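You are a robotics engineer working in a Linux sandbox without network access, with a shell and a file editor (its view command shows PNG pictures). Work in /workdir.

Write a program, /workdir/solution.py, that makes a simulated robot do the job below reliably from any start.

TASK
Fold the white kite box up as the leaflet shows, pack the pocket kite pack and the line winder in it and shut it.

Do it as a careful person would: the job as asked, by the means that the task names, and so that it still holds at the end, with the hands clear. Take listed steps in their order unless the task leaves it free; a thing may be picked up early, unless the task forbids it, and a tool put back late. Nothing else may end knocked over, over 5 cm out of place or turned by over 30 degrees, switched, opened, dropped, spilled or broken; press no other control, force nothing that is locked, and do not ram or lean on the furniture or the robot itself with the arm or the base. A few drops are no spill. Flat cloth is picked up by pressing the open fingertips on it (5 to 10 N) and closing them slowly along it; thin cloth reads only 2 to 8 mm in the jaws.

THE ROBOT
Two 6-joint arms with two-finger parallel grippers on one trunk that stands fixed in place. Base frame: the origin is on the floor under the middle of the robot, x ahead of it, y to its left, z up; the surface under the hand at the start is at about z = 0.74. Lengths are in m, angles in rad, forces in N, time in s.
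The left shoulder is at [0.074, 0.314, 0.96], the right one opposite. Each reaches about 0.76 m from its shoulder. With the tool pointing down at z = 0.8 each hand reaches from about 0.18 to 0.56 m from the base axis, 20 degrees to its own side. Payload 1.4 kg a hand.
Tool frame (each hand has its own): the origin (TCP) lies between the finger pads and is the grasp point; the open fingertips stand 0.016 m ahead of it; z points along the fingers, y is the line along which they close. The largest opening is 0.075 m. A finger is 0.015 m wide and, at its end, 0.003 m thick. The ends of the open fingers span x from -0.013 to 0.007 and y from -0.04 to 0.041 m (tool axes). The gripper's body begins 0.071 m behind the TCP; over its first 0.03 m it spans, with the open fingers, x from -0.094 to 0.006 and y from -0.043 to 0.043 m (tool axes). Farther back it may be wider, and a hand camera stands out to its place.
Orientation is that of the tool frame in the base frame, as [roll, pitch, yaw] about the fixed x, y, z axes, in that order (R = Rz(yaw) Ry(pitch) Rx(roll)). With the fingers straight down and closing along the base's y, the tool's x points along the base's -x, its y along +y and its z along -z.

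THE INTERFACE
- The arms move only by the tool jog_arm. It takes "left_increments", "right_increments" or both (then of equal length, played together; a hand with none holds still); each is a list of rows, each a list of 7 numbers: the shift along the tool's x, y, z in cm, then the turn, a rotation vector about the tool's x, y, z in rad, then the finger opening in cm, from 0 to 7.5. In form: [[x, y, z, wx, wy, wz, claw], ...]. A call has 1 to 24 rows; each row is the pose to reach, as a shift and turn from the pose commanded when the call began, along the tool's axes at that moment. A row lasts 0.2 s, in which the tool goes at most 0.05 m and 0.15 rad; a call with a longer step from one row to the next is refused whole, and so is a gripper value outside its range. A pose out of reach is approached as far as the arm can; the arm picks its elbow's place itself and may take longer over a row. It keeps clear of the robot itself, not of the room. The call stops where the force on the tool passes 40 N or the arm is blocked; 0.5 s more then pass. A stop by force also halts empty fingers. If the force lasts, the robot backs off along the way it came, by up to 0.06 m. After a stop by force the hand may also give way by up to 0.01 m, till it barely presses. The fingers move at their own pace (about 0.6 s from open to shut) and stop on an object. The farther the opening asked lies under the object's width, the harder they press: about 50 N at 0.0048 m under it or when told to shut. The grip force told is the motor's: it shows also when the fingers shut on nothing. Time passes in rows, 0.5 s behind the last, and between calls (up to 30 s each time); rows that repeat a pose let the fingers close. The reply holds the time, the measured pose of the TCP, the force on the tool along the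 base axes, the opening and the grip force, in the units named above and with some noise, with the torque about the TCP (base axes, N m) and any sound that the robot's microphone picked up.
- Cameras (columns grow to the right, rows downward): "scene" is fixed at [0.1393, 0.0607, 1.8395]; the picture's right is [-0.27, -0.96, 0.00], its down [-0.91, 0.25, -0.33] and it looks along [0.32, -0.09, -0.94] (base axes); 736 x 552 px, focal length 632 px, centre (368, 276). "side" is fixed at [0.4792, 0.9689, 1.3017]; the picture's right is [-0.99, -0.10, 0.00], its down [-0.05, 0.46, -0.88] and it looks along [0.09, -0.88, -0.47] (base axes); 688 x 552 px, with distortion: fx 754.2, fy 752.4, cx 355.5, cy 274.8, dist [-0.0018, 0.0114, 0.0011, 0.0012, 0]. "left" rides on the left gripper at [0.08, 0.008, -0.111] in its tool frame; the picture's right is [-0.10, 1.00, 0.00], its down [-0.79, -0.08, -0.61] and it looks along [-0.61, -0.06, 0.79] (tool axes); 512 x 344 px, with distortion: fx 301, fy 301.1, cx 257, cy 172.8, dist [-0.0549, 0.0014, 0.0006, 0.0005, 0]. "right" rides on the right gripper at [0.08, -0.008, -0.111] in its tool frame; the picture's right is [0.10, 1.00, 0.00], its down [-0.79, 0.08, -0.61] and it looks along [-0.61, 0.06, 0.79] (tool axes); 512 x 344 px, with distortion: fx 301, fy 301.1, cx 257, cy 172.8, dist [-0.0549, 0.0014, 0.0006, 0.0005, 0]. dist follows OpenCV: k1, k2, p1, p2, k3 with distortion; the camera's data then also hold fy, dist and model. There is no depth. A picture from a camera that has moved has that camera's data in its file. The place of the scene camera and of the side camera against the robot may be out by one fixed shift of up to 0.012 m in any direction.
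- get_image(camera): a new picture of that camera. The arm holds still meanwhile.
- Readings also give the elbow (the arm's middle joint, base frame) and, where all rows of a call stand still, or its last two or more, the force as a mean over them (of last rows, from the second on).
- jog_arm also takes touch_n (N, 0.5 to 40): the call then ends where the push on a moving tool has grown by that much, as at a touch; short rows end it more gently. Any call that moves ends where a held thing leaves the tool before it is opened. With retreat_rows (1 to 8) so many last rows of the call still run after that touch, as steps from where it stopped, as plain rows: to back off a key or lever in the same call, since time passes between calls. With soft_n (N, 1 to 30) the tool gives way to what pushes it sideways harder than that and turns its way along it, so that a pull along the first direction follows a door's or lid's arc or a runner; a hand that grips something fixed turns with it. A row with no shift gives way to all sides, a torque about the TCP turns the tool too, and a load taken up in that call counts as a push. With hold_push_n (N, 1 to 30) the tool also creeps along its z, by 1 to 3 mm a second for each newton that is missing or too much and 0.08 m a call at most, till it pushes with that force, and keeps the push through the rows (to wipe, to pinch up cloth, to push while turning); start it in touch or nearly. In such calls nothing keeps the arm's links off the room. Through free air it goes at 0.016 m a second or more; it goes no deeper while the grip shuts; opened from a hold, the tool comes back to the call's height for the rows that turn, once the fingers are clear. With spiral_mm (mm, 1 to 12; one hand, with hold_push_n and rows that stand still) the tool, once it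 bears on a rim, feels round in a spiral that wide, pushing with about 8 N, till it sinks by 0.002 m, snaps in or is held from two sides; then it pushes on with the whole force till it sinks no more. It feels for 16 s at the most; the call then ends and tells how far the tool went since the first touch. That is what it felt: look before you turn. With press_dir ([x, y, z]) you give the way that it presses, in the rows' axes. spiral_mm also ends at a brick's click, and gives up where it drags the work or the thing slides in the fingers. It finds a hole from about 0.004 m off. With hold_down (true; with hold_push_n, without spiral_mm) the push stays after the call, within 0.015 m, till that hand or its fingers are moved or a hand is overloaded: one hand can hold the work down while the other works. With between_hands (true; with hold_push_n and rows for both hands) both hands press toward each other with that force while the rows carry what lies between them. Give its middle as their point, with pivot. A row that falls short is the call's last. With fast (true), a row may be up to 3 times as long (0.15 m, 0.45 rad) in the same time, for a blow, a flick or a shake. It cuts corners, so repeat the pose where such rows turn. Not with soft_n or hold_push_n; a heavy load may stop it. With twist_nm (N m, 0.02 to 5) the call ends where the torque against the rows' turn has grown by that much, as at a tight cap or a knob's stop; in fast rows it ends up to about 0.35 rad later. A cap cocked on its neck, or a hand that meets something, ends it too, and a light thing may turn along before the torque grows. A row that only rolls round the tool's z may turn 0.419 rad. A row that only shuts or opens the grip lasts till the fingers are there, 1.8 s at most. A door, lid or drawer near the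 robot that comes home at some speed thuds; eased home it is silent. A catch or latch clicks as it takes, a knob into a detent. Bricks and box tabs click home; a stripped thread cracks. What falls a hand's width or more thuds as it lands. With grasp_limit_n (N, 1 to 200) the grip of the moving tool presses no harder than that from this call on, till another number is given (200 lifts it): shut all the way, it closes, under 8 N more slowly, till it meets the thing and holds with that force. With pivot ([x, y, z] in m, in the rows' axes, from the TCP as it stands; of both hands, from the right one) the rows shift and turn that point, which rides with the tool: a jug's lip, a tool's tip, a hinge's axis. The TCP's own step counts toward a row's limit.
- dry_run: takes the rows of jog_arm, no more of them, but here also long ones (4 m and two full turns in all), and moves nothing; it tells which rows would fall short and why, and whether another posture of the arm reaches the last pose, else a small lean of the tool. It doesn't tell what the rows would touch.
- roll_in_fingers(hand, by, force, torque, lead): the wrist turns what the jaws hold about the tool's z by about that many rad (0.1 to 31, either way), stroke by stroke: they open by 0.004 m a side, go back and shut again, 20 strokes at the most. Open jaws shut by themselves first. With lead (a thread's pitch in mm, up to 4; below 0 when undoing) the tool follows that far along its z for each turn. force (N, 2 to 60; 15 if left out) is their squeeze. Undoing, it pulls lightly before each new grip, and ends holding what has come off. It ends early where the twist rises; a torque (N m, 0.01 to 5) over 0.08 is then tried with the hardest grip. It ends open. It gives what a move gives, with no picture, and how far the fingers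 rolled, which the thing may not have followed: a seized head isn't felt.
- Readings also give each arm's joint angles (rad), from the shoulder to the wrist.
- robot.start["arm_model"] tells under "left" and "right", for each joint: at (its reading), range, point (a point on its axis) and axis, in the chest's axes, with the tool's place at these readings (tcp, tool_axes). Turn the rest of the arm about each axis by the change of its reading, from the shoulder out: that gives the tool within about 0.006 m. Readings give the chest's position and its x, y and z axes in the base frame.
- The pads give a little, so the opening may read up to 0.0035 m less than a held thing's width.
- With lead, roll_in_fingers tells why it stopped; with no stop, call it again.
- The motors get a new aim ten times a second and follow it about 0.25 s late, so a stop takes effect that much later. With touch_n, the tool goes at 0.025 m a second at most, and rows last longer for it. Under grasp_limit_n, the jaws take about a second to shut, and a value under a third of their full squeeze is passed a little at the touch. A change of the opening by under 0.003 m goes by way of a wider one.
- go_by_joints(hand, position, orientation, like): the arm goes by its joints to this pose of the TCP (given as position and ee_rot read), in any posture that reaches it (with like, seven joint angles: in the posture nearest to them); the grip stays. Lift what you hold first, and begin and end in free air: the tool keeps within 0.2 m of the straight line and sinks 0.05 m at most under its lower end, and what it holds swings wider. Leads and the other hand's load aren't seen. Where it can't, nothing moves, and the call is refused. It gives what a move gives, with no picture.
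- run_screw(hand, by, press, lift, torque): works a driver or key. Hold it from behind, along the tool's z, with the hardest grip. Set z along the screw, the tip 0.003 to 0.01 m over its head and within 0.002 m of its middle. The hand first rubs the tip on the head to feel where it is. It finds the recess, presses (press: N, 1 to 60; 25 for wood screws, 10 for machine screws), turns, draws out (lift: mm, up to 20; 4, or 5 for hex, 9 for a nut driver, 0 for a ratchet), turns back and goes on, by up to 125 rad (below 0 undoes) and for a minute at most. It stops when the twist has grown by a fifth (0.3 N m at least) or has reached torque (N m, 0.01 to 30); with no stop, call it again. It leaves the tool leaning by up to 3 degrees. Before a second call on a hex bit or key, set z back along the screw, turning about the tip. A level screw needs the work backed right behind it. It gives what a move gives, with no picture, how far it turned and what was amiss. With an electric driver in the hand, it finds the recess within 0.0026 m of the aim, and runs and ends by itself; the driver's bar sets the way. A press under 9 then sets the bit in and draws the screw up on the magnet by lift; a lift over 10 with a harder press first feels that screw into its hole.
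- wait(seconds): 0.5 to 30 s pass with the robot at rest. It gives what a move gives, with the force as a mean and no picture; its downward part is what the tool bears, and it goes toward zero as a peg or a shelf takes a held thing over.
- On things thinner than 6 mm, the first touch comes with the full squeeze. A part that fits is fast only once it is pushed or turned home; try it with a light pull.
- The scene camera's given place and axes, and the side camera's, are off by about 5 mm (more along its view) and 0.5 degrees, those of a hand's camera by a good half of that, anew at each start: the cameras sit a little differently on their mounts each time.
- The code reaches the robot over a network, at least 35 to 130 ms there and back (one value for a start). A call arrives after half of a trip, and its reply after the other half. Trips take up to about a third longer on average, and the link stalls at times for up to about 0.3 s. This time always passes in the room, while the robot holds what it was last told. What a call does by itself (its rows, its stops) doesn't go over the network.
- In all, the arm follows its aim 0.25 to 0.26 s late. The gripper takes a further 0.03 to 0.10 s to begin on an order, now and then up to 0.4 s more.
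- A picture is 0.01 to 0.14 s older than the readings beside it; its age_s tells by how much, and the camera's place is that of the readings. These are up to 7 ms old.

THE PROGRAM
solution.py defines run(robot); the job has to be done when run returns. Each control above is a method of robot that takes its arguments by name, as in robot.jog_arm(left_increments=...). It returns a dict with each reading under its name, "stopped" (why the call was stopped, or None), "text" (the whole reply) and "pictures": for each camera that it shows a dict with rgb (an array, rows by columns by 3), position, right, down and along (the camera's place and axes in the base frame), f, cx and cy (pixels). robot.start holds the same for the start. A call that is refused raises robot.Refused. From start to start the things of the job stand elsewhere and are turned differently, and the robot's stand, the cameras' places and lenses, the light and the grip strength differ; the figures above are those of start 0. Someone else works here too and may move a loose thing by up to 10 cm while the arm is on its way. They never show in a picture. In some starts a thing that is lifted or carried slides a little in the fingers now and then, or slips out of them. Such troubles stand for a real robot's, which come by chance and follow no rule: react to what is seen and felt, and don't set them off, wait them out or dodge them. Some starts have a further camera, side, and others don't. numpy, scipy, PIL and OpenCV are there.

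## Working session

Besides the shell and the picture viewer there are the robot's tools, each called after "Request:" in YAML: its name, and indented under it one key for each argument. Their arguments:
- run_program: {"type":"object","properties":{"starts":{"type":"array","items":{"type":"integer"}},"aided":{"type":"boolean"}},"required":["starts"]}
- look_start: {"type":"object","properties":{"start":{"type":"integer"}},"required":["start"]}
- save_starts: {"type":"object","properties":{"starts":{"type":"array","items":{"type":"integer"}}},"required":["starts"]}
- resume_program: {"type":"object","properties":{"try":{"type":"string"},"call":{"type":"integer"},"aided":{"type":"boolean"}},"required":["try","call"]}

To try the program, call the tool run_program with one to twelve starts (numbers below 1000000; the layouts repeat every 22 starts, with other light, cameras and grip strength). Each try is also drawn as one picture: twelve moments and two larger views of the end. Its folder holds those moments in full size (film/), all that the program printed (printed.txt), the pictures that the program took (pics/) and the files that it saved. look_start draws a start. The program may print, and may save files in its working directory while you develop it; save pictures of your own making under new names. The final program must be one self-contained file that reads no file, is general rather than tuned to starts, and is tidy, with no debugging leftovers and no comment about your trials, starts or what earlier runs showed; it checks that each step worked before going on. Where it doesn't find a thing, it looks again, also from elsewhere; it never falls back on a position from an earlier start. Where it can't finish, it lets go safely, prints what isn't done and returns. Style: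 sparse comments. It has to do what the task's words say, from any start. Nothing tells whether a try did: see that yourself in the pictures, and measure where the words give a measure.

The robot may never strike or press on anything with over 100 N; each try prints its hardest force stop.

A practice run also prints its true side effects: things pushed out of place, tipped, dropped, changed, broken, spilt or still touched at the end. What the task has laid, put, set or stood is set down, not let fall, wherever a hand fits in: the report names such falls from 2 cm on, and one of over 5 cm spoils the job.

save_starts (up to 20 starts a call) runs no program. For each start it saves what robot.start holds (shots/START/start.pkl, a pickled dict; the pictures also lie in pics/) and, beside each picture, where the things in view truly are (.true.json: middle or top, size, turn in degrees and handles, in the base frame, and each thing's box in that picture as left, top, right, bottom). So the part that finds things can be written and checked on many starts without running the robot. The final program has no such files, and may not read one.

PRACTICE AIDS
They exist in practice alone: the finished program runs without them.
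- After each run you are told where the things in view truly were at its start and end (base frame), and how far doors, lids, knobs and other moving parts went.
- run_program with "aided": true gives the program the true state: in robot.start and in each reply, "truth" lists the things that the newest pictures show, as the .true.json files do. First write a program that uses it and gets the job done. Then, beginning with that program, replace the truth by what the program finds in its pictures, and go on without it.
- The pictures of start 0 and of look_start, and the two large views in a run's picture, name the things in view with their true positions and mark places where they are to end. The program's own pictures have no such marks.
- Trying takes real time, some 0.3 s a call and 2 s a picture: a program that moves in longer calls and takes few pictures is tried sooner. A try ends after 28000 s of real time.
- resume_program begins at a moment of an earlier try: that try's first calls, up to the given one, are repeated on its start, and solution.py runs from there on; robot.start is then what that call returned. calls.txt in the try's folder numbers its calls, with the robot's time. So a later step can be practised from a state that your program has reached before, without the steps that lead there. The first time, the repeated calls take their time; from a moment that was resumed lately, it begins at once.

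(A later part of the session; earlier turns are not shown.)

```bash
cd /workdir && wc -l dev/*.py && cat dev/mk.sh && cat dev/e1.py && cat dev/x_dev.py
```

```text
   136 dev/a_geo.py
   153 dev/b_model.py
   263 dev/c_fit.py
   175 dev/d_robot.py
    26 dev/dry.py
     5 dev/e1.py
    32 dev/e2.py
   115 dev/e_room.py
    11 dev/ed.py
   172 dev/f_sight.py
   326 dev/h_fold.py
   199 dev/i_pack.py
   176 dev/j_job.py
    61 dev/lib0.py
    40 dev/mosaic.py
    22 dev/sheet.py
    48 dev/t_cal.py
    41 dev/t_cal2.py
    18 dev/t_cal3.py
    18 dev/t_cal4.py
    37 dev/t_cal5.py
    47 dev/t_cal6.py
    38 dev/t_cal7.py
    25 dev/t_cal8.py
    13 dev/t_find.py
    31 dev/t_geo.py
    25 dev/t_lib.py
    27 dev/t_look.py
    46 dev/t_reach.py
    27 dev/t_scan.py
    28 dev/t_stiff.py
   130 dev/x_dev.py
  2511 total
#!/bin/bash
cd /workdir/dev; cat [a-w]_*.py > /dev/null; cat $(ls [a-s]_*.py) x_dev.py $1 > ../solution.py; python3 -m py_compile ../solution.py; date
def run(robot):
    v=int(abs(robot.start['left_position'][0])*1e4)%3
    OPT['push']=[[(2.5,12),(2.5,16)],[(6,9),(7,12)],[(10,5),(13,5)]][v]; print('variant',v)
    OPT.update(film=('roll_side',),cams=('any',),probe=('pushed','top','fold','tuck','over','in','down','pressed'))
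    go(Job(Counting(robot)))

import pickle, os, sys, time, copy, traceback, builtins
np.set_printoptions(precision=1,suppress=True,linewidth=160)
LOGF=open('log.txt','w')
def print(*a,**k):
    builtins.print(*a,**k,file=LOGF); LOGF.flush()
NCALL=[0]; OPT={'probe':(),'override':True,'stop':None}
LONG={'front wall':'front','back wall':'back','lid':'lid','tuck flap':'tuck'}
for _s,_n in ((1,'right'),(-1,'left')):
    for _k,_v in {'front ear':'front ear','back ear':'back ear','lid wing':'wing','outer wall':'outer','wall top':'top','inner wall':'inner'}.items(): LONG[f'{_n} {_k}']=(_v,_s)
TRUE={'T':None,'angles':{},'things':{},'fresh':set(),'tilt':0}; RAW=[]
def absorb(tr):
    for x in tr or []:
        n=x['name']
        if n=='white kite box': TRUE['T']=pose(turn(EZ,x['yaw']),(x['centre'][0]*1000,x['centre'][1]*1000,740)); TRUE['tilt']=x['tilt']; TRUE['fresh'].add('T')
        elif n[15:] in LONG: TRUE['angles'][LONG[n[15:]]]=x['now']; TRUE['fresh'].add(LONG[n[15:]])
        elif n in SIZES: TRUE['things'][n]=(1000*np.array(x['centre']),x['yaw'],x.get('tilt'))
class Counting:
    def __init__(s,r): s.r=r; s.start=r.start; s.Refused=r.Refused; absorb(r.start.get('truth'))
    def __getattr__(s,n):
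        def f(**k):
            NCALL[0]+=1; r=getattr(s.r,n)(**k)
            if n=='get_image': absorb(r.get('truth')); RAW[:]=[r['pictures'][k['camera']]]
            else: TRUE['fresh']=set()
            return r
        return f
_note=Rig.note
def note(self,reply):
    ex=[l[:110] for l in reply['text'].split('\n') if l and not l.startswith(('left_','right_','time','chest','stops so','left joints','right joints'))]
    if ex: print('  NOTE',NCALL[0],sys._getframe(3).f_code.co_name,*ex)
    return _note(self,reply)
Rig.note=note
def short(n): return n if isinstance(n,str) else ''.join(w[0] for w in n[0].split())+'+-'[n[1]<0]
LAST={}
def fmt(est=None):
    A=TRUE['angles']; T=TRUE['T']
    if T is None: return f"{est.T[:2,3].round().astype(int).tolist()} {heading(est.T[:3,0]):.0f} "+' '.join(f'{short(k)}={v:.0f}' for k,v in est.angles.items() if abs(v-LAST.get(k,0))>1.4 and not LAST.update({k:v})) if est else ''
    ch=[k for k in NAMES if k in TRUE['fresh'] and (abs(A[k]-LAST.get(k,0))>1.4 or est and abs(est.angle(k)-A[k])>2.5)]; LAST.update({k:A[k] for k in ch})
    s=f"{T[:2,3].round().astype(int).tolist()} {heading(T[:3,0]):.0f}"+(f" tilt {TRUE['tilt']}" if TRUE['tilt']>1 else '')
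    if est: s+=f" e{(est.T-T)[:2,3].round().astype(int).tolist()}{wrap(heading(est.T[:3,0])-heading(T[:3,0])):+.0f}"
    return s+' '+' '.join(f'{short(k)}={A[k]:.0f}'+(f'({est.angle(k)-A[k]:+.0f})' if est and abs(est.angle(k)-A[k])>1.5 else '') for k in ch)
def show(arm,B,tag=''):
    t=lambda T: (inverse(B)@T)[:3,3]
    print(tag,arm.hand[0],'tip',t(arm.pose),'aim',t(arm.aim.T),'F',B[:3,:3].T@arm.force,'w',round(arm.width,1))
def probe(self,tag):
    if not tag.startswith(tuple(OPT['probe'])):
        if tag.startswith('slid'): print('   ',tag)
        return
    snap(self,('scene','side'))
    print(NCALL[0],' ',tag,fmt())
    for a in self.arms.values():
        if a.aim.T[2,3]<900: show(a,self.box.T,'     ')
Pilot.probe=probe
_shoot=Watcher.shoot
def shoot(self,name):
    v=_shoot(self,name); d=dict(RAW[0]); d['rgb']=cv2.imencode('.jpg',np.asarray(d['rgb'],np.uint8),[1,96,cv2.IMWRITE_JPEG_SAMPLING_FACTOR,cv2.IMWRITE_JPEG_SAMPLING_FACTOR_444])[1]; v.raw=(d,v.T,cv2.imencode('.png',v.free.astype('u1'))[1]); return v
Watcher.shoot=shoot
_follow=Watcher.follow; LOOKS=open('looks.pkl','wb')
def follow(self,views,ranges):
    prior=self.box; t=time.process_time()
    try: _follow(self,views,ranges)
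    except Trouble as e:
        if not OPT['override']: raise
        self.share=0
    if TRUE['T'] is not None:
        pickle.dump((NCALL[0],[v.raw for v in views],(prior.T,prior.angles),ranges,copy.deepcopy(TRUE)),LOOKS); LOOKS.flush()
    print(NCALL[0],sys._getframe(2).f_code.co_name if sys._getframe(2).f_code.co_name!='expect' else sys._getframe(3).f_code.co_name,fmt(self.box),f'q{self.share:.2f}')
    if OPT['override'] and TRUE['T'] is not None:
        bad=[k for k in TRUE['fresh'] if k!='T' and abs(self.box.angle(k)-TRUE['angles'][k])>7]
        if 'T' in TRUE['fresh'] and (np.linalg.norm((self.box.T-TRUE['T'])[:2,3])>28 or abs(wrap(heading(self.box.T[:3,0])-heading(TRUE['T'][:3,0])))>7): self.box.T=TRUE['T']; bad.append('T')
        if bad: print('  TRACKFAIL',*map(short,bad)); self.box=self.box.bent({k:TRUE['angles'][k] for k in bad if k!='T'})
Watcher.follow=follow
def after(cls,name,f):
    old=getattr(cls,name)
    def new(self,*a,**k):
        r=old(self,*a,**k); f(self,r,*a); return r
    setattr(cls,name,new)
after(Watcher,'find_box',lambda s,r:print(NCALL[0],'blank',fmt(s.box)))
after(Watcher,'solve',lambda s,r:print(NCALL[0],'cal',len(s.sightings),round(s.result.cost),fmt(s.box),s.result.x[:6]))
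def chk(s,r,arm,*a):
    who=sys._getframe(2).f_code.co_name
    if who in OPT.get('align',()):
        d,ag,tr=s.off_by(arm); print(NCALL[0],'  off',who,arm.hand[0],s.box.T[:3,:3].T@d,ag,tr)
after(Pilot,'travel',chk)
def snap(s,cams):
    for c in cams:
        if c=='any': c='side' if 'side' in s.robot.start['pictures'] else 'scene'
        if c in s.robot.start['pictures']: s.robot.get_image(camera=c)
def film(s,r,paths,*a):
    fr=sys._getframe(2)
    while fr.f_code.co_name in ('play','run'): fr=fr.f_back
    if fr.f_code.co_name in OPT.get('film',()):
        n=NCALL[0]; snap(s,[next(iter(paths)).hand if c=='hand' else c for c in OPT.get('cams',('side',))]); B=inverse(s.box.T)
        print(n,f' {fr.f_code.co_name[:8]}:{fr.f_lineno}',fmt() if OPT.get('cams',1) else '',*[f"| {a.hand[0]} w{a.width:.1f} {apply(B,a.pose[:3,3]).round()} e{B[:3,:3]@(a.pose-a.aim.T)[:3,3]} F{(B[:3,:3]@a.force).round()}" for a in paths])
after(Rig,'move',film)
def tt(n): return (TRUE['things'][n][0].round().astype(int).tolist(),*TRUE['things'][n][1:]) if n in TRUE['things'] else ''
after(Watcher,'find',lambda s,r,n:print(NCALL[0],'find',n[-4:],s.things[n][:2,3].round().astype(int).tolist(),round(heading(s.things[n][:3,0])),tt(n)))
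after(Packer,'take',lambda s,r,a,n:print(NCALL[0],'take',r,round(a.width,1),tt(n)))
after(Job,'pack',lambda s,r,n,*a:print('    in box',*[(apply(inverse(TRUE['T']),p).round().astype(int).tolist(),round(wrap(y-heading(TRUE['T'][:3,0]))),t) for p,y,t in TRUE['things'].values()]))
def save(job,k):
    robot,job.robot=job.robot,None; reply,job.reply=job.reply,None; job.result=None
    def plain(o): return {n:(plain(v) if isinstance(v,(Arm,Camera,Box,Step,Kinematics)) else v) for n,v in o.__dict__.items() if n!='arm'}
    pickle.dump(dict(k=k,call=NCALL[0],start={n:v for n,v in robot.start.items() if n!='truth'} if not os.path.exists('start.pkl') else None,arms={h:{n:getattr(a,n) for n in ('offsets','trunk','lead','shift','command','wanted','reading','joints','width')} for h,a in job.arms.items()},
        aims={h:(a.aim.T,a.aim.opening,a.aim.wrench) for h,a in job.arms.items()},cams={n:c.error for n,c in job.cameras.items()},box=(job.box.T,job.box.angles),things=job.things,
        extra={n:v for n,v in job.__dict__.items() if n in('sightings','places','clicks','seen','broken')},true=TRUE),open(f'state{k}.pkl','wb'))
    open('start.pkl','w'); job.robot,job.reply=robot,reply
def restore(robot):
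    import glob
    here=1000*np.r_[robot.start['left_position'],robot.start['right_position']]; best=None
    for f in glob.glob('/workdir/runs/*/state*.pkl'):
        if int(f.split('/')[-2].split('_')[0])<63: continue
        d=pickle.load(open(f,'rb')); gap=np.abs(here-np.r_[d['arms']['left']['reading'][:3,3],d['arms']['right']['reading'][:3,3]]).sum()
        if best is None or gap<best[0]: best=(gap,f,d)
    gap,f,d=best; run=f.split('/')[-2]; print('restored',run,d['k'],round(gap,2)); OPT['k']=d['k']
    st=next(s for s in (pickle.load(open(f,'rb'))['start'] for f in sorted(glob.glob(f'/workdir/runs/{run}/state*.pkl'))) if s)
    robot=Counting(robot); robot.start=st; job=Job(robot); NCALL[0]=d['call']; TRUE.update(d['true'])
    for h,a in job.arms.items(): a.__dict__.update(d['arms'][h]); T,o,w=d['aims'][h]; a.aim=Step(T,o,w[:3],w[3:])
    for n,c in job.cameras.items(): c.error=d['cams'][n]
    job.box=Box(*d['box']); job.things=d['things']; job.__dict__.update(d['extra']); job.reply=None; return job
def go(job,last=99):
    first=OPT.get('k',0)
    try:
        for k,(what,step) in enumerate(job.steps()):
            if first<=k<=last:
                step(); save(job,k+1); print(f'== state{k+1} at call {NCALL[0]}: {what} (cpu {time.process_time():.0f})')
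        print('DONE')
    except Exception as e:
        print('FAILED',NCALL[0],repr(e),[f'{f.name}:{f.lineno}' for f in traceback.extract_tb(e.__traceback__)[1:]])
        snap(job,('scene','side'))
        print('   ',fmt())
```

```bash
cd /workdir && cat dev/a_geo.py dev/b_model.py dev/d_robot.py
```

```text
import re
from itertools import product

import cv2
import numpy as np
from scipy.optimize import least_squares
from scipy.spatial.transform import Rotation

# Lengths are in mm. Box frame: u along the box, v toward the lid, z up from the table.
HANDS = ("left", "right")
SIDE = {"left": 1, "right": -1}
EX, EY, EZ = np.eye(3)


def vec(*a):
    return np.array(a, float)


def unit(v):
    v = np.asarray(v, float)
    return v / np.linalg.norm(v)


def wrap(a):
    return (a + 180.0) % 360.0 - 180.0


def sind(a):
    return np.sin(np.radians(a))


def cosd(a):
    return np.cos(np.radians(a))


def heading(v):
    return np.degrees(np.arctan2(v[1], v[0]))


def rotvec(v):
    return cv2.Rodrigues(np.asarray(v, float))[0]


def turn(axis, degrees):
    return rotvec(np.asarray(axis, float) * np.radians(degrees))


def log_rot(R):
    return cv2.Rodrigues(np.ascontiguousarray(R))[0][:, 0] if np.trace(R) < 2.99 else vec(R[2, 1] - R[1, 2], R[0, 2] - R[2, 0], R[1, 0] - R[0, 1]) / 2


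def pose(R=None, p=(0, 0, 0)):
    T = np.eye(4)
    if R is not None:
        T[:3, :3] = R
    T[:3, 3] = p
    return T


def inverse(T):
    return pose(T[:3, :3].T, -T[:3, :3].T @ T[:3, 3])


def apply(T, points):
    return np.asarray(points, float) @ T[:3, :3].T + T[:3, 3]


def about(point, axis, degrees):
    R = turn(axis, degrees)
    return pose(R, point - R @ point)


def blend(A, B, s):
    R = A[:3, :3] @ rotvec(s * log_rot(A[:3, :3].T @ B[:3, :3]))
    return pose(R, A[:3, 3] + s * (B[:3, 3] - A[:3, 3]))


def frame(z, x):
    z = unit(z)
    x = np.asarray(x, float)
    x = unit(x - z * (x @ z))
    return np.column_stack([x, np.cross(z, x), z])


class Kinematics:
    """Forward and inverse kinematics of one arm, from robot.start["arm_model"]."""
    JOINTS = [0, 1, 3, 4, 5, 6]

    def __init__(self, start, hand):
        model = start["arm_model"][hand]
        chest = 1000 * np.array(start["chest position"])
        self.side = SIDE[hand]
        self.range = np.array(model["range"])[self.JOINTS]
        self.points, self.axes = [], []
        T = np.eye(4)
        for j in self.JOINTS:
            point, axis = 1000 * np.array(model["point"][j]) + chest, unit(model["axis"][j])
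            self.points.append(apply(T, point))
            self.axes.append(np.round(T[:3, :3] @ axis))
            T = T @ about(point, axis, -np.degrees(model["at"][j]))
        home = T @ pose(np.array(model["tool_axes"]).T, 1000 * np.array(model["tcp"]) + chest)
        self.home = pose(np.round(home[:3, :3]), home[:3, 3])
        self.wrist = vec(self.points[5][0], self.points[4][1], self.points[4][2])
        self.wrist_in_tool = apply(inverse(self.home), self.wrist)

    def links(self, q):
        T, out = np.eye(4), []
        for point, axis, angle in zip(self.points, self.axes, q):
            T = T @ about(point, axis, np.degrees(angle))
            out.append(T)
        return out

    def tool(self, q):
        return self.links(q)[-1] @ self.home

    def solve(self, T):
        """Joint angles of the elbow-up posture and their least distance to a limit (rad)."""
        base, shoulder, elbow, pitch = self.points[:4]
        w = apply(T, self.wrist_in_tool) - vec(base[0], base[1], shoulder[2])
        yaw = np.arctan2(w[1], w[0])
        R = rotvec(-yaw * EZ) @ T[:3, :3]
        q5 = np.arccos(np.clip(-self.side * R[1, 2], -1, 1))
        slope = np.arctan2(R[0, 2], R[2, 2]) % (2 * np.pi)
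        rest = (rotvec(slope * EY) @ rotvec(q5 * self.axes[4])).T @ R @ self.home[:3, :3].T
        q6 = np.arctan2(rest[0, 2], rest[0, 0])
        upper, fore, last = elbow - shoulder, pitch - elbow, self.wrist[2] - pitch[2]
        r = np.hypot(w[0], w[1]) - (shoulder[0] - base[0]) - last * np.sin(slope)
        h = w[2] - last * np.cos(slope)
        a, b = upper[2], np.hypot(fore[0], fore[2])
        c = (r * r + h * h - a * a - b * b) / (2 * a * b)
        bend = np.arccos(np.clip(c, -1, 1))
        q2 = np.arctan2(r, h) - np.arctan2(b * np.sin(bend), a + b * np.cos(bend))
        q3 = bend - np.arctan2(fore[0], fore[2])
        q = vec(yaw * self.axes[0][2], q2, q3, slope - q2 - q3, q5, q6)
        stretch = bend - 0.25 if c < 1 else -0.25 - (c - 1)
        return q, min(np.min(q - self.range[:, 0]), np.min(self.range[:, 1] - q), stretch)


HALF = 1.5
TABLE = 740.0


def mirrored(half):
    return half + [(-u, v) for u, v in reversed(half)]


def make_panels():
    """name: (parent, point on the crease, crease axis, outline in the flat blank)."""
    notch = [(7.8, -107.5), (11, -115.3)]
    corner = [(76, 225), (76, 254), (74, 263), (69, 271), (62, 275.3), (55, 276.5)]
    panels = {
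        "base": (None, None, None, mirrored([(93.3, -56.5), (93.3, 56.5)])),
        "front": ("base", (0, -56.5), -EX, mirrored([(2, -104.4)] + notch + [(90, -115.3), (90, -56.5)])),
        "back": ("base", (0, 56.5), EX, mirrored([(90, 56.5), (90, 115.4)])),
        "lid": ("back", (0, 115.4), EX, mirrored([(82, 115.4), (82, 225)])),
        "tuck": ("lid", (0, 225), EX, mirrored(corner)),
    }
    ear = [(90, 59.5), (138, 59.5), (141.7, 63), (141.7, 97), (116.5, 111), (90, 113.6)]
    wing = [(82, 117.2), (90, 119), (103, 127.5), (115, 141), (131.3, 165), (131.3, 200), (82, 217)]
    for s in (1, -1):
        for name, parent, u, outline in (
                ("front ear", "front", 90, [(u, -v) for u, v in ear]),
                ("back ear", "back", 90, ear),
                ("wing", "lid", 82, wing),
                ("outer", "base", 93.3, [(93.3, -57.7), (152.3, -57.7), (152.3, 57.7), (93.3, 57.7)]),
                ("top", ("outer", s), 152.3, [(152.3, -54.3), (159.1, -54.3), (159.1, 54.3), (152.3, 54.3)]),
                ("inner", ("top", s), 159.1, [(159.1, -54), (215.5, -50.5), (215.5, 50.5), (159.1, 54)])):
            panels[name, s] = (parent, (s * u, 0), -s * EY, [(s * a, b) for a, b in outline])
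    return panels


PANELS = make_panels()
NAMES = list(PANELS)
OUTLINES = [np.array(PANELS[n][3], float) for n in NAMES]
SLOTS = [np.array([(s * u, t * v) for u, v in ((84, 18), (88.3, 18), (88.3, 41), (84, 41))])
         for s in (1, -1) for t in (1, -1)]


def panel_poses(angles):
    """Pose of each panel's mid-plane in the box frame; points keep their flat (u, v, 0)."""
    out = {"base": pose(None, (0, 0, HALF))}
    for name in NAMES[1:]:
        parent, point, axis, _ = PANELS[name]
        angle = angles.get(name, 0.0)
        out[name] = out[parent] @ about(vec(*point, 0), axis, angle) if angle else out[parent]
    return out


def inside(outline, points):
    a, b = outline, np.roll(outline, -1, 0)
    x, y = points[:, :1], points[:, 1:2]
    dy = np.where(a[:, 1] == b[:, 1], 1e-9, b[:, 1] - a[:, 1])
    cross = ((a[:, 1] > y) != (b[:, 1] > y)) & (x < a[:, 0] + (y - a[:, 1]) * (b[:, 0] - a[:, 0]) / dy)
    return cross.sum(1) % 2 == 1


def make_rim(spacing=4.5):
    """Points along every panel's border: panel, place, outward normal, panel across a crease."""
    rows = []
    for i, outline in list(enumerate(OUTLINES)) + [(0, slot) for slot in SLOTS]:
        hole = outline is not OUTLINES[i]
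        for a, b in zip(outline, np.roll(outline, -1, 0)):
            count = int(np.linalg.norm(b - a) / spacing)
            normal = unit([b[1] - a[1], a[0] - b[0]])
            if inside(outline, np.array([(a + b) / 2 + 0.2 * normal]))[0] != hole:
                normal = -normal
            for k in range(count):
                p = a + (b - a) * (k + 0.5) / count
                across = [j for j, o in enumerate(OUTLINES) if j != i and inside(o, np.array([p + 0.3 * normal]))[0]]
                rows.append((i, *p, *normal, across[0] if across else -1, hole))
    rows = np.array(rows)
    flat = np.zeros((len(rows), 1))
    return (rows[:, 0].astype(int), np.hstack([rows[:, 1:3], flat]), np.hstack([rows[:, 3:5], flat]),
            rows[:, 5].astype(int), rows[:, 6] > 0)


RIM_PANEL, RIM_POINT, RIM_NORMAL, RIM_ACROSS, RIM_SLOT = make_rim()


def carried(name):
    """The panel and all that hang on it."""
    return [name] + [n for child in NAMES if PANELS[child][0] == name for n in carried(child)]


RIM_MOVED = {name: np.isin(RIM_PANEL, [NAMES.index(n) for n in carried(name)]) for name in NAMES}


def first_hit(poses, origin, points):
    """Where each ray from origin through points first meets the card (1 = at the point)."""
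    reach = np.full(len(points), np.inf)
    for T, outline in zip(poses, OUTLINES):
        o, d = (origin - T[:3, 3]) @ T[:3, :3], (points - origin) @ T[:3, :3]
        t = -o[2] / np.where(np.abs(d[:, 2]) < 1e-6, 1e-6, d[:, 2])
        at = o[:2] + t[:, None] * d[:, :2]
        near = np.flatnonzero((t > 0) & (t < reach) & (at > outline.min(0)).all(1) & (at < outline.max(0)).all(1))
        if len(outline) > 4:
            near = near[inside(outline, at[near])]
        reach[near] = t[near]
    return reach


class Box:
    """Pose of the box and the angles of its creases."""

    def __init__(self, T, angles=None):
        self.T, self.angles = T, dict(angles or {})

    def poses(self):
        return [self.T @ T for T in panel_poses(self.angles).values()]

    def angle(self, name):
        return self.angles.get(name, 0.0)

    def bent(self, changes):
        return Box(self.T, {**self.angles, **changes})

    def crease(self, name, along=0.0):
        """Frame on a crease: x along it, y outward in the parent's plane, z the parent's inner side."""
        parent, point, axis, _ = PANELS[name]
        return self.T @ panel_poses(self.angles)[parent] @ pose(frame(EZ, axis), vec(*point, 0) + along * np.abs(axis))

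    def corners(self):
        return np.vstack([apply(T, np.c_[o, np.zeros(len(o))]) for T, o in zip(self.poses(), OUTLINES)])

    def distance(self, points):
        best = np.full(len(points), np.inf)
        for T, outline in zip(self.poses(), OUTLINES):
            p = apply(inverse(T), points)
            edge = np.roll(outline, -1, 0) - outline
            d = p[:, None, :2] - outline
            d -= edge * np.clip((d * edge).sum(2) / (edge * edge).sum(1), 0, 1)[..., None]
            aside = np.where(inside(outline, p), 0, (d * d).sum(2).min(1))
            best = np.minimum(best, np.sqrt(aside + p[:, 2] ** 2) - HALF)
        return best


def cuboid(xs, ys, zs):
    return np.array([(x, y, z) for x in xs for y in ys for z in zs], float)


def gripper_hulls(width):
    """Convex parts of the gripper in the tool frame."""
    tip, knee = cuboid((-7, 8), (0, 3), (15,)), cuboid((-30, 9), (0, 7.5), (-20,))
    bulge, root = cuboid((-58, 9), (0, 24), (-57,)), cuboid((-94, 9), (0, 24), (-76,))
    hulls = [cuboid((-94, 7), (-45, 45), (-70, -100))]
    for s in (1, -1):
        for part in ((tip, knee), (knee, bulge), (bulge, root)):
            hulls.append((np.vstack(part) + vec(0, width / 2, 0)) * vec(1, s, 1))
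    return hulls


STIFFNESS = vec(78, 78, 78, 12, 11, 11)
DEADBAND = np.radians([0.24, 0.7, 0.42, 0.4, 0.42, 0.41])
LASH = np.radians([0.13, 0.07, 0.06, 0.03, 0.05, 0.03])
SAG = np.radians([0, 0.05, 0.08, 0.6, 1.0, 0])
FLEX = np.radians([0.05, 0.055, 0.03, 0.3, 0.34, 0.33])
TIP = pose(None, (0, 0, 15))
TRUNK = about(vec(60, 0, 919), EY, -0.95)


class Trouble(Exception):
    pass


class Step:
    """Pose of the point between the fingertips, opening, and the force that the hand is to exert there."""

    def __init__(self, T, opening=None, force=(0, 0, 0), torque=(0, 0, 0)):
        self.T, self.opening, self.wrench = T, opening, np.r_[force, torque].astype(float)

    def toward(self, other, s):
        wrench = self.wrench + s * (other.wrench - self.wrench)
        return Step(blend(self.T, other.T, s), other.opening, wrench[:3], wrench[3:])


class Arm:
    """One soft arm: turns wanted poses and forces into commands, and readings into true poses."""

    def __init__(self, start, hand):
        self.hand, self.side = hand, SIDE[hand]
        self.kin = Kinematics(start, hand)
        self.offsets, self.lead = np.zeros(6), np.zeros(6)
        self.trunk, self.shift = TRUNK, np.zeros(3)
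        self.read(start)
        self.adopt()

    def read(self, reply):
        R = Rotation.from_euler("xyz", reply[self.hand + "_ee_rot"]).as_matrix()
        self.reading = pose(R, 1000 * np.array(reply[self.hand + "_position"]))
        self.joints = self.kin.solve(self.reading)[0]
        self.width = 1000 * reply[self.hand + "_width"]

    def adopt(self):
        self.command, self.wanted = self.reading, self.joints
        self.aim = Step(self.pose, self.width)

    def jacobian(self, q):
        links = self.kin.links(q)
        tip = (links[-1] @ self.kin.home @ TIP)[:3, 3]
        axes = np.array([T[:3, :3] @ a for T, a in zip(links, self.kin.axes)])
        points = np.array([apply(T, p) for T, p in zip(links, self.kin.points)])
        return np.hstack([np.cross(axes, tip - points) / 1000, axes]).T

    def sag(self, q):
        kin, links = self.kin, self.kin.links(q)
        masses = ((1, 1.47, (kin.points[1] + kin.points[2]) / 2), (2, 0.98, (kin.points[2] + kin.points[3]) / 2),
                  (3, 0.47, kin.wrist - vec(20, 0, 20)), (4, 0.4, kin.wrist), (5, 0.7, apply(kin.home, (-40, 0, -90))))
        torque = np.zeros(6)
        for j in range(1, 5):
            moment = sum(m * (apply(links[i], c) - apply(links[j], kin.points[j])) for i, m, c in masses if i >= j)
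            axis = links[j][:3, :3] @ kin.axes[j]
            torque[j] = 0.00981 * (axis[1] * moment[0] - axis[0] * moment[1])
        return SAG * torque

    @property
    def load(self):
        """Joint torques beyond friction."""
        lag = self.kin.solve(self.command)[0] - self.joints
        return STIFFNESS * (lag - np.clip(lag, -DEADBAND, DEADBAND))

    @property
    def force(self):
        return np.linalg.lstsq(self.jacobian(self.joints)[:3].T, self.load, rcond=None)[0]

    @property
    def pose(self):
        return self.tool_at(self.bent(self.joints)) @ TIP

    def bent(self, q):
        return q + self.sag(q) - FLEX * self.load - LASH * self.lead / DEADBAND

    def tool_at(self, q):
        return pose(None, self.shift) @ self.trunk @ self.kin.tool(q + self.offsets)

    def joints_for(self, T):
        q = self.kin.solve(inverse(self.trunk) @ pose(None, -self.shift) @ T @ inverse(TIP))[0]
        return q - self.offsets - self.sag(q)

    def margin(self, T):
        true = self.kin.solve(T @ inverse(TIP))[1]
        return true if true < -0.05 else self.kin.solve(self.kin.tool(self.joints_for(T)))[1]

    def command_for(self, step):
        """Call in the order of the path: the command leads each joint by its friction."""
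        q = self.joints_for(step.T)
        self.lead = np.clip(self.lead + 3 * (q - self.wanted), -DEADBAND, DEADBAND)
        self.wanted = q
        return self.kin.tool(q + self.lead * (1 + LASH / DEADBAND) + (self.jacobian(q).T @ step.wrench) * (1 / STIFFNESS + FLEX))


class Rig:
    """Moves the hands along true poses."""

    def __init__(self, robot):
        self.robot = robot
        self.arms = {hand: Arm(robot.start, hand) for hand in HANDS}
        self.clicks = 0

    def note(self, reply):
        for arm in self.arms.values():
            arm.read(reply)
        self.reply = reply
        self.clicks += reply["text"].count("click")
        return reply

    def swing(self, arm, T):
        step = Step(T, arm.aim.opening)
        command = arm.command_for(step)
        angles = Rotation.from_matrix(command[:3, :3]).as_euler("xyz")
        self.note(self.robot.go_by_joints(hand=arm.hand, position=(command[:3, 3] / 1000).tolist(),
                                          orientation=angles.tolist()))
        arm.command, arm.aim = command, step

    def move(self, paths, speed=100.0, rest=0, **options):
        """paths: {arm: [Step, ...]}, played together. speed is in mm/s."""
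        rows = {arm: [] for arm in paths}
        now = {arm: arm.aim for arm in paths}
        for i in range(max(len(path) for path in paths.values())):
            goal, count = {}, 1
            for arm, path in paths.items():
                a, b = now[arm], path[min(i, len(path) - 1)]
                goal[arm] = b = Step(b.T, a.opening if b.opening is None else b.opening, b.wrench[:3], b.wrench[3:])
                D = inverse(a.T) @ b.T
                travel = np.linalg.norm(D[:3, 3]) + 2 * np.linalg.norm((b.wrench - a.wrench)[:3])
                count = max(count, travel / (0.2 * speed),
                            np.linalg.norm(log_rot(D[:3, :3])) / min(0.12, 0.04 + speed / 1000))
            count = int(np.ceil(count - 1e-3))
            for arm in paths:
                rows[arm] += [now[arm].toward(goal[arm], k / count) for k in range(1, count + 1)]
            now = goal
        for arm in paths:
            rows[arm] += rows[arm][-1:] * rest
            worst = min(arm.margin(step.T) for step in rows[arm])
            if worst < 0:
                print("out of reach", arm.hand, round(worst, 2))
        return self.play(rows, **options)

    def play(self, rows, **options):
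        first, total = 0, len(next(iter(rows.values())))
        while first < total:
            call, ends = dict(options), {}
            for arm, path in rows.items():
                back, call[arm.hand + "_increments"], last = inverse(arm.command), [], np.eye(4)
                for step in path[first:first + 24]:
                    ends[arm] = (arm.command_for(step), step)
                    D = back @ ends[arm][0]
                    jump = inverse(last) @ D
                    share = min(1, 48 / (np.linalg.norm(jump[:3, 3]) + 1e-6), 0.145 / (np.linalg.norm(log_rot(jump[:3, :3])) + 1e-6))
                    last = blend(last, D, share)
                    row = [*(last[:3, 3] / 10), *log_rot(last[:3, :3]), np.clip(step.opening, 0, 75) / 10]
                    call[arm.hand + "_increments"].append([float(x) for x in row])
                ends[arm] = (arm.command @ last, step)
            reply = self.note(self.robot.jog_arm(**call))
            for arm in rows:
                arm.command, arm.aim = ends[arm]
            if reply["stopped"] or "out of reach" in reply["text"]:
                for arm in rows:
                    arm.adopt()
                row = re.search(r"stopped in row (\d+).*left the tool", reply["text"])
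                if not row:
                    return False
                first += max(int(row.group(1)) - 1, 1) - 24
            first += 24
        return True
```

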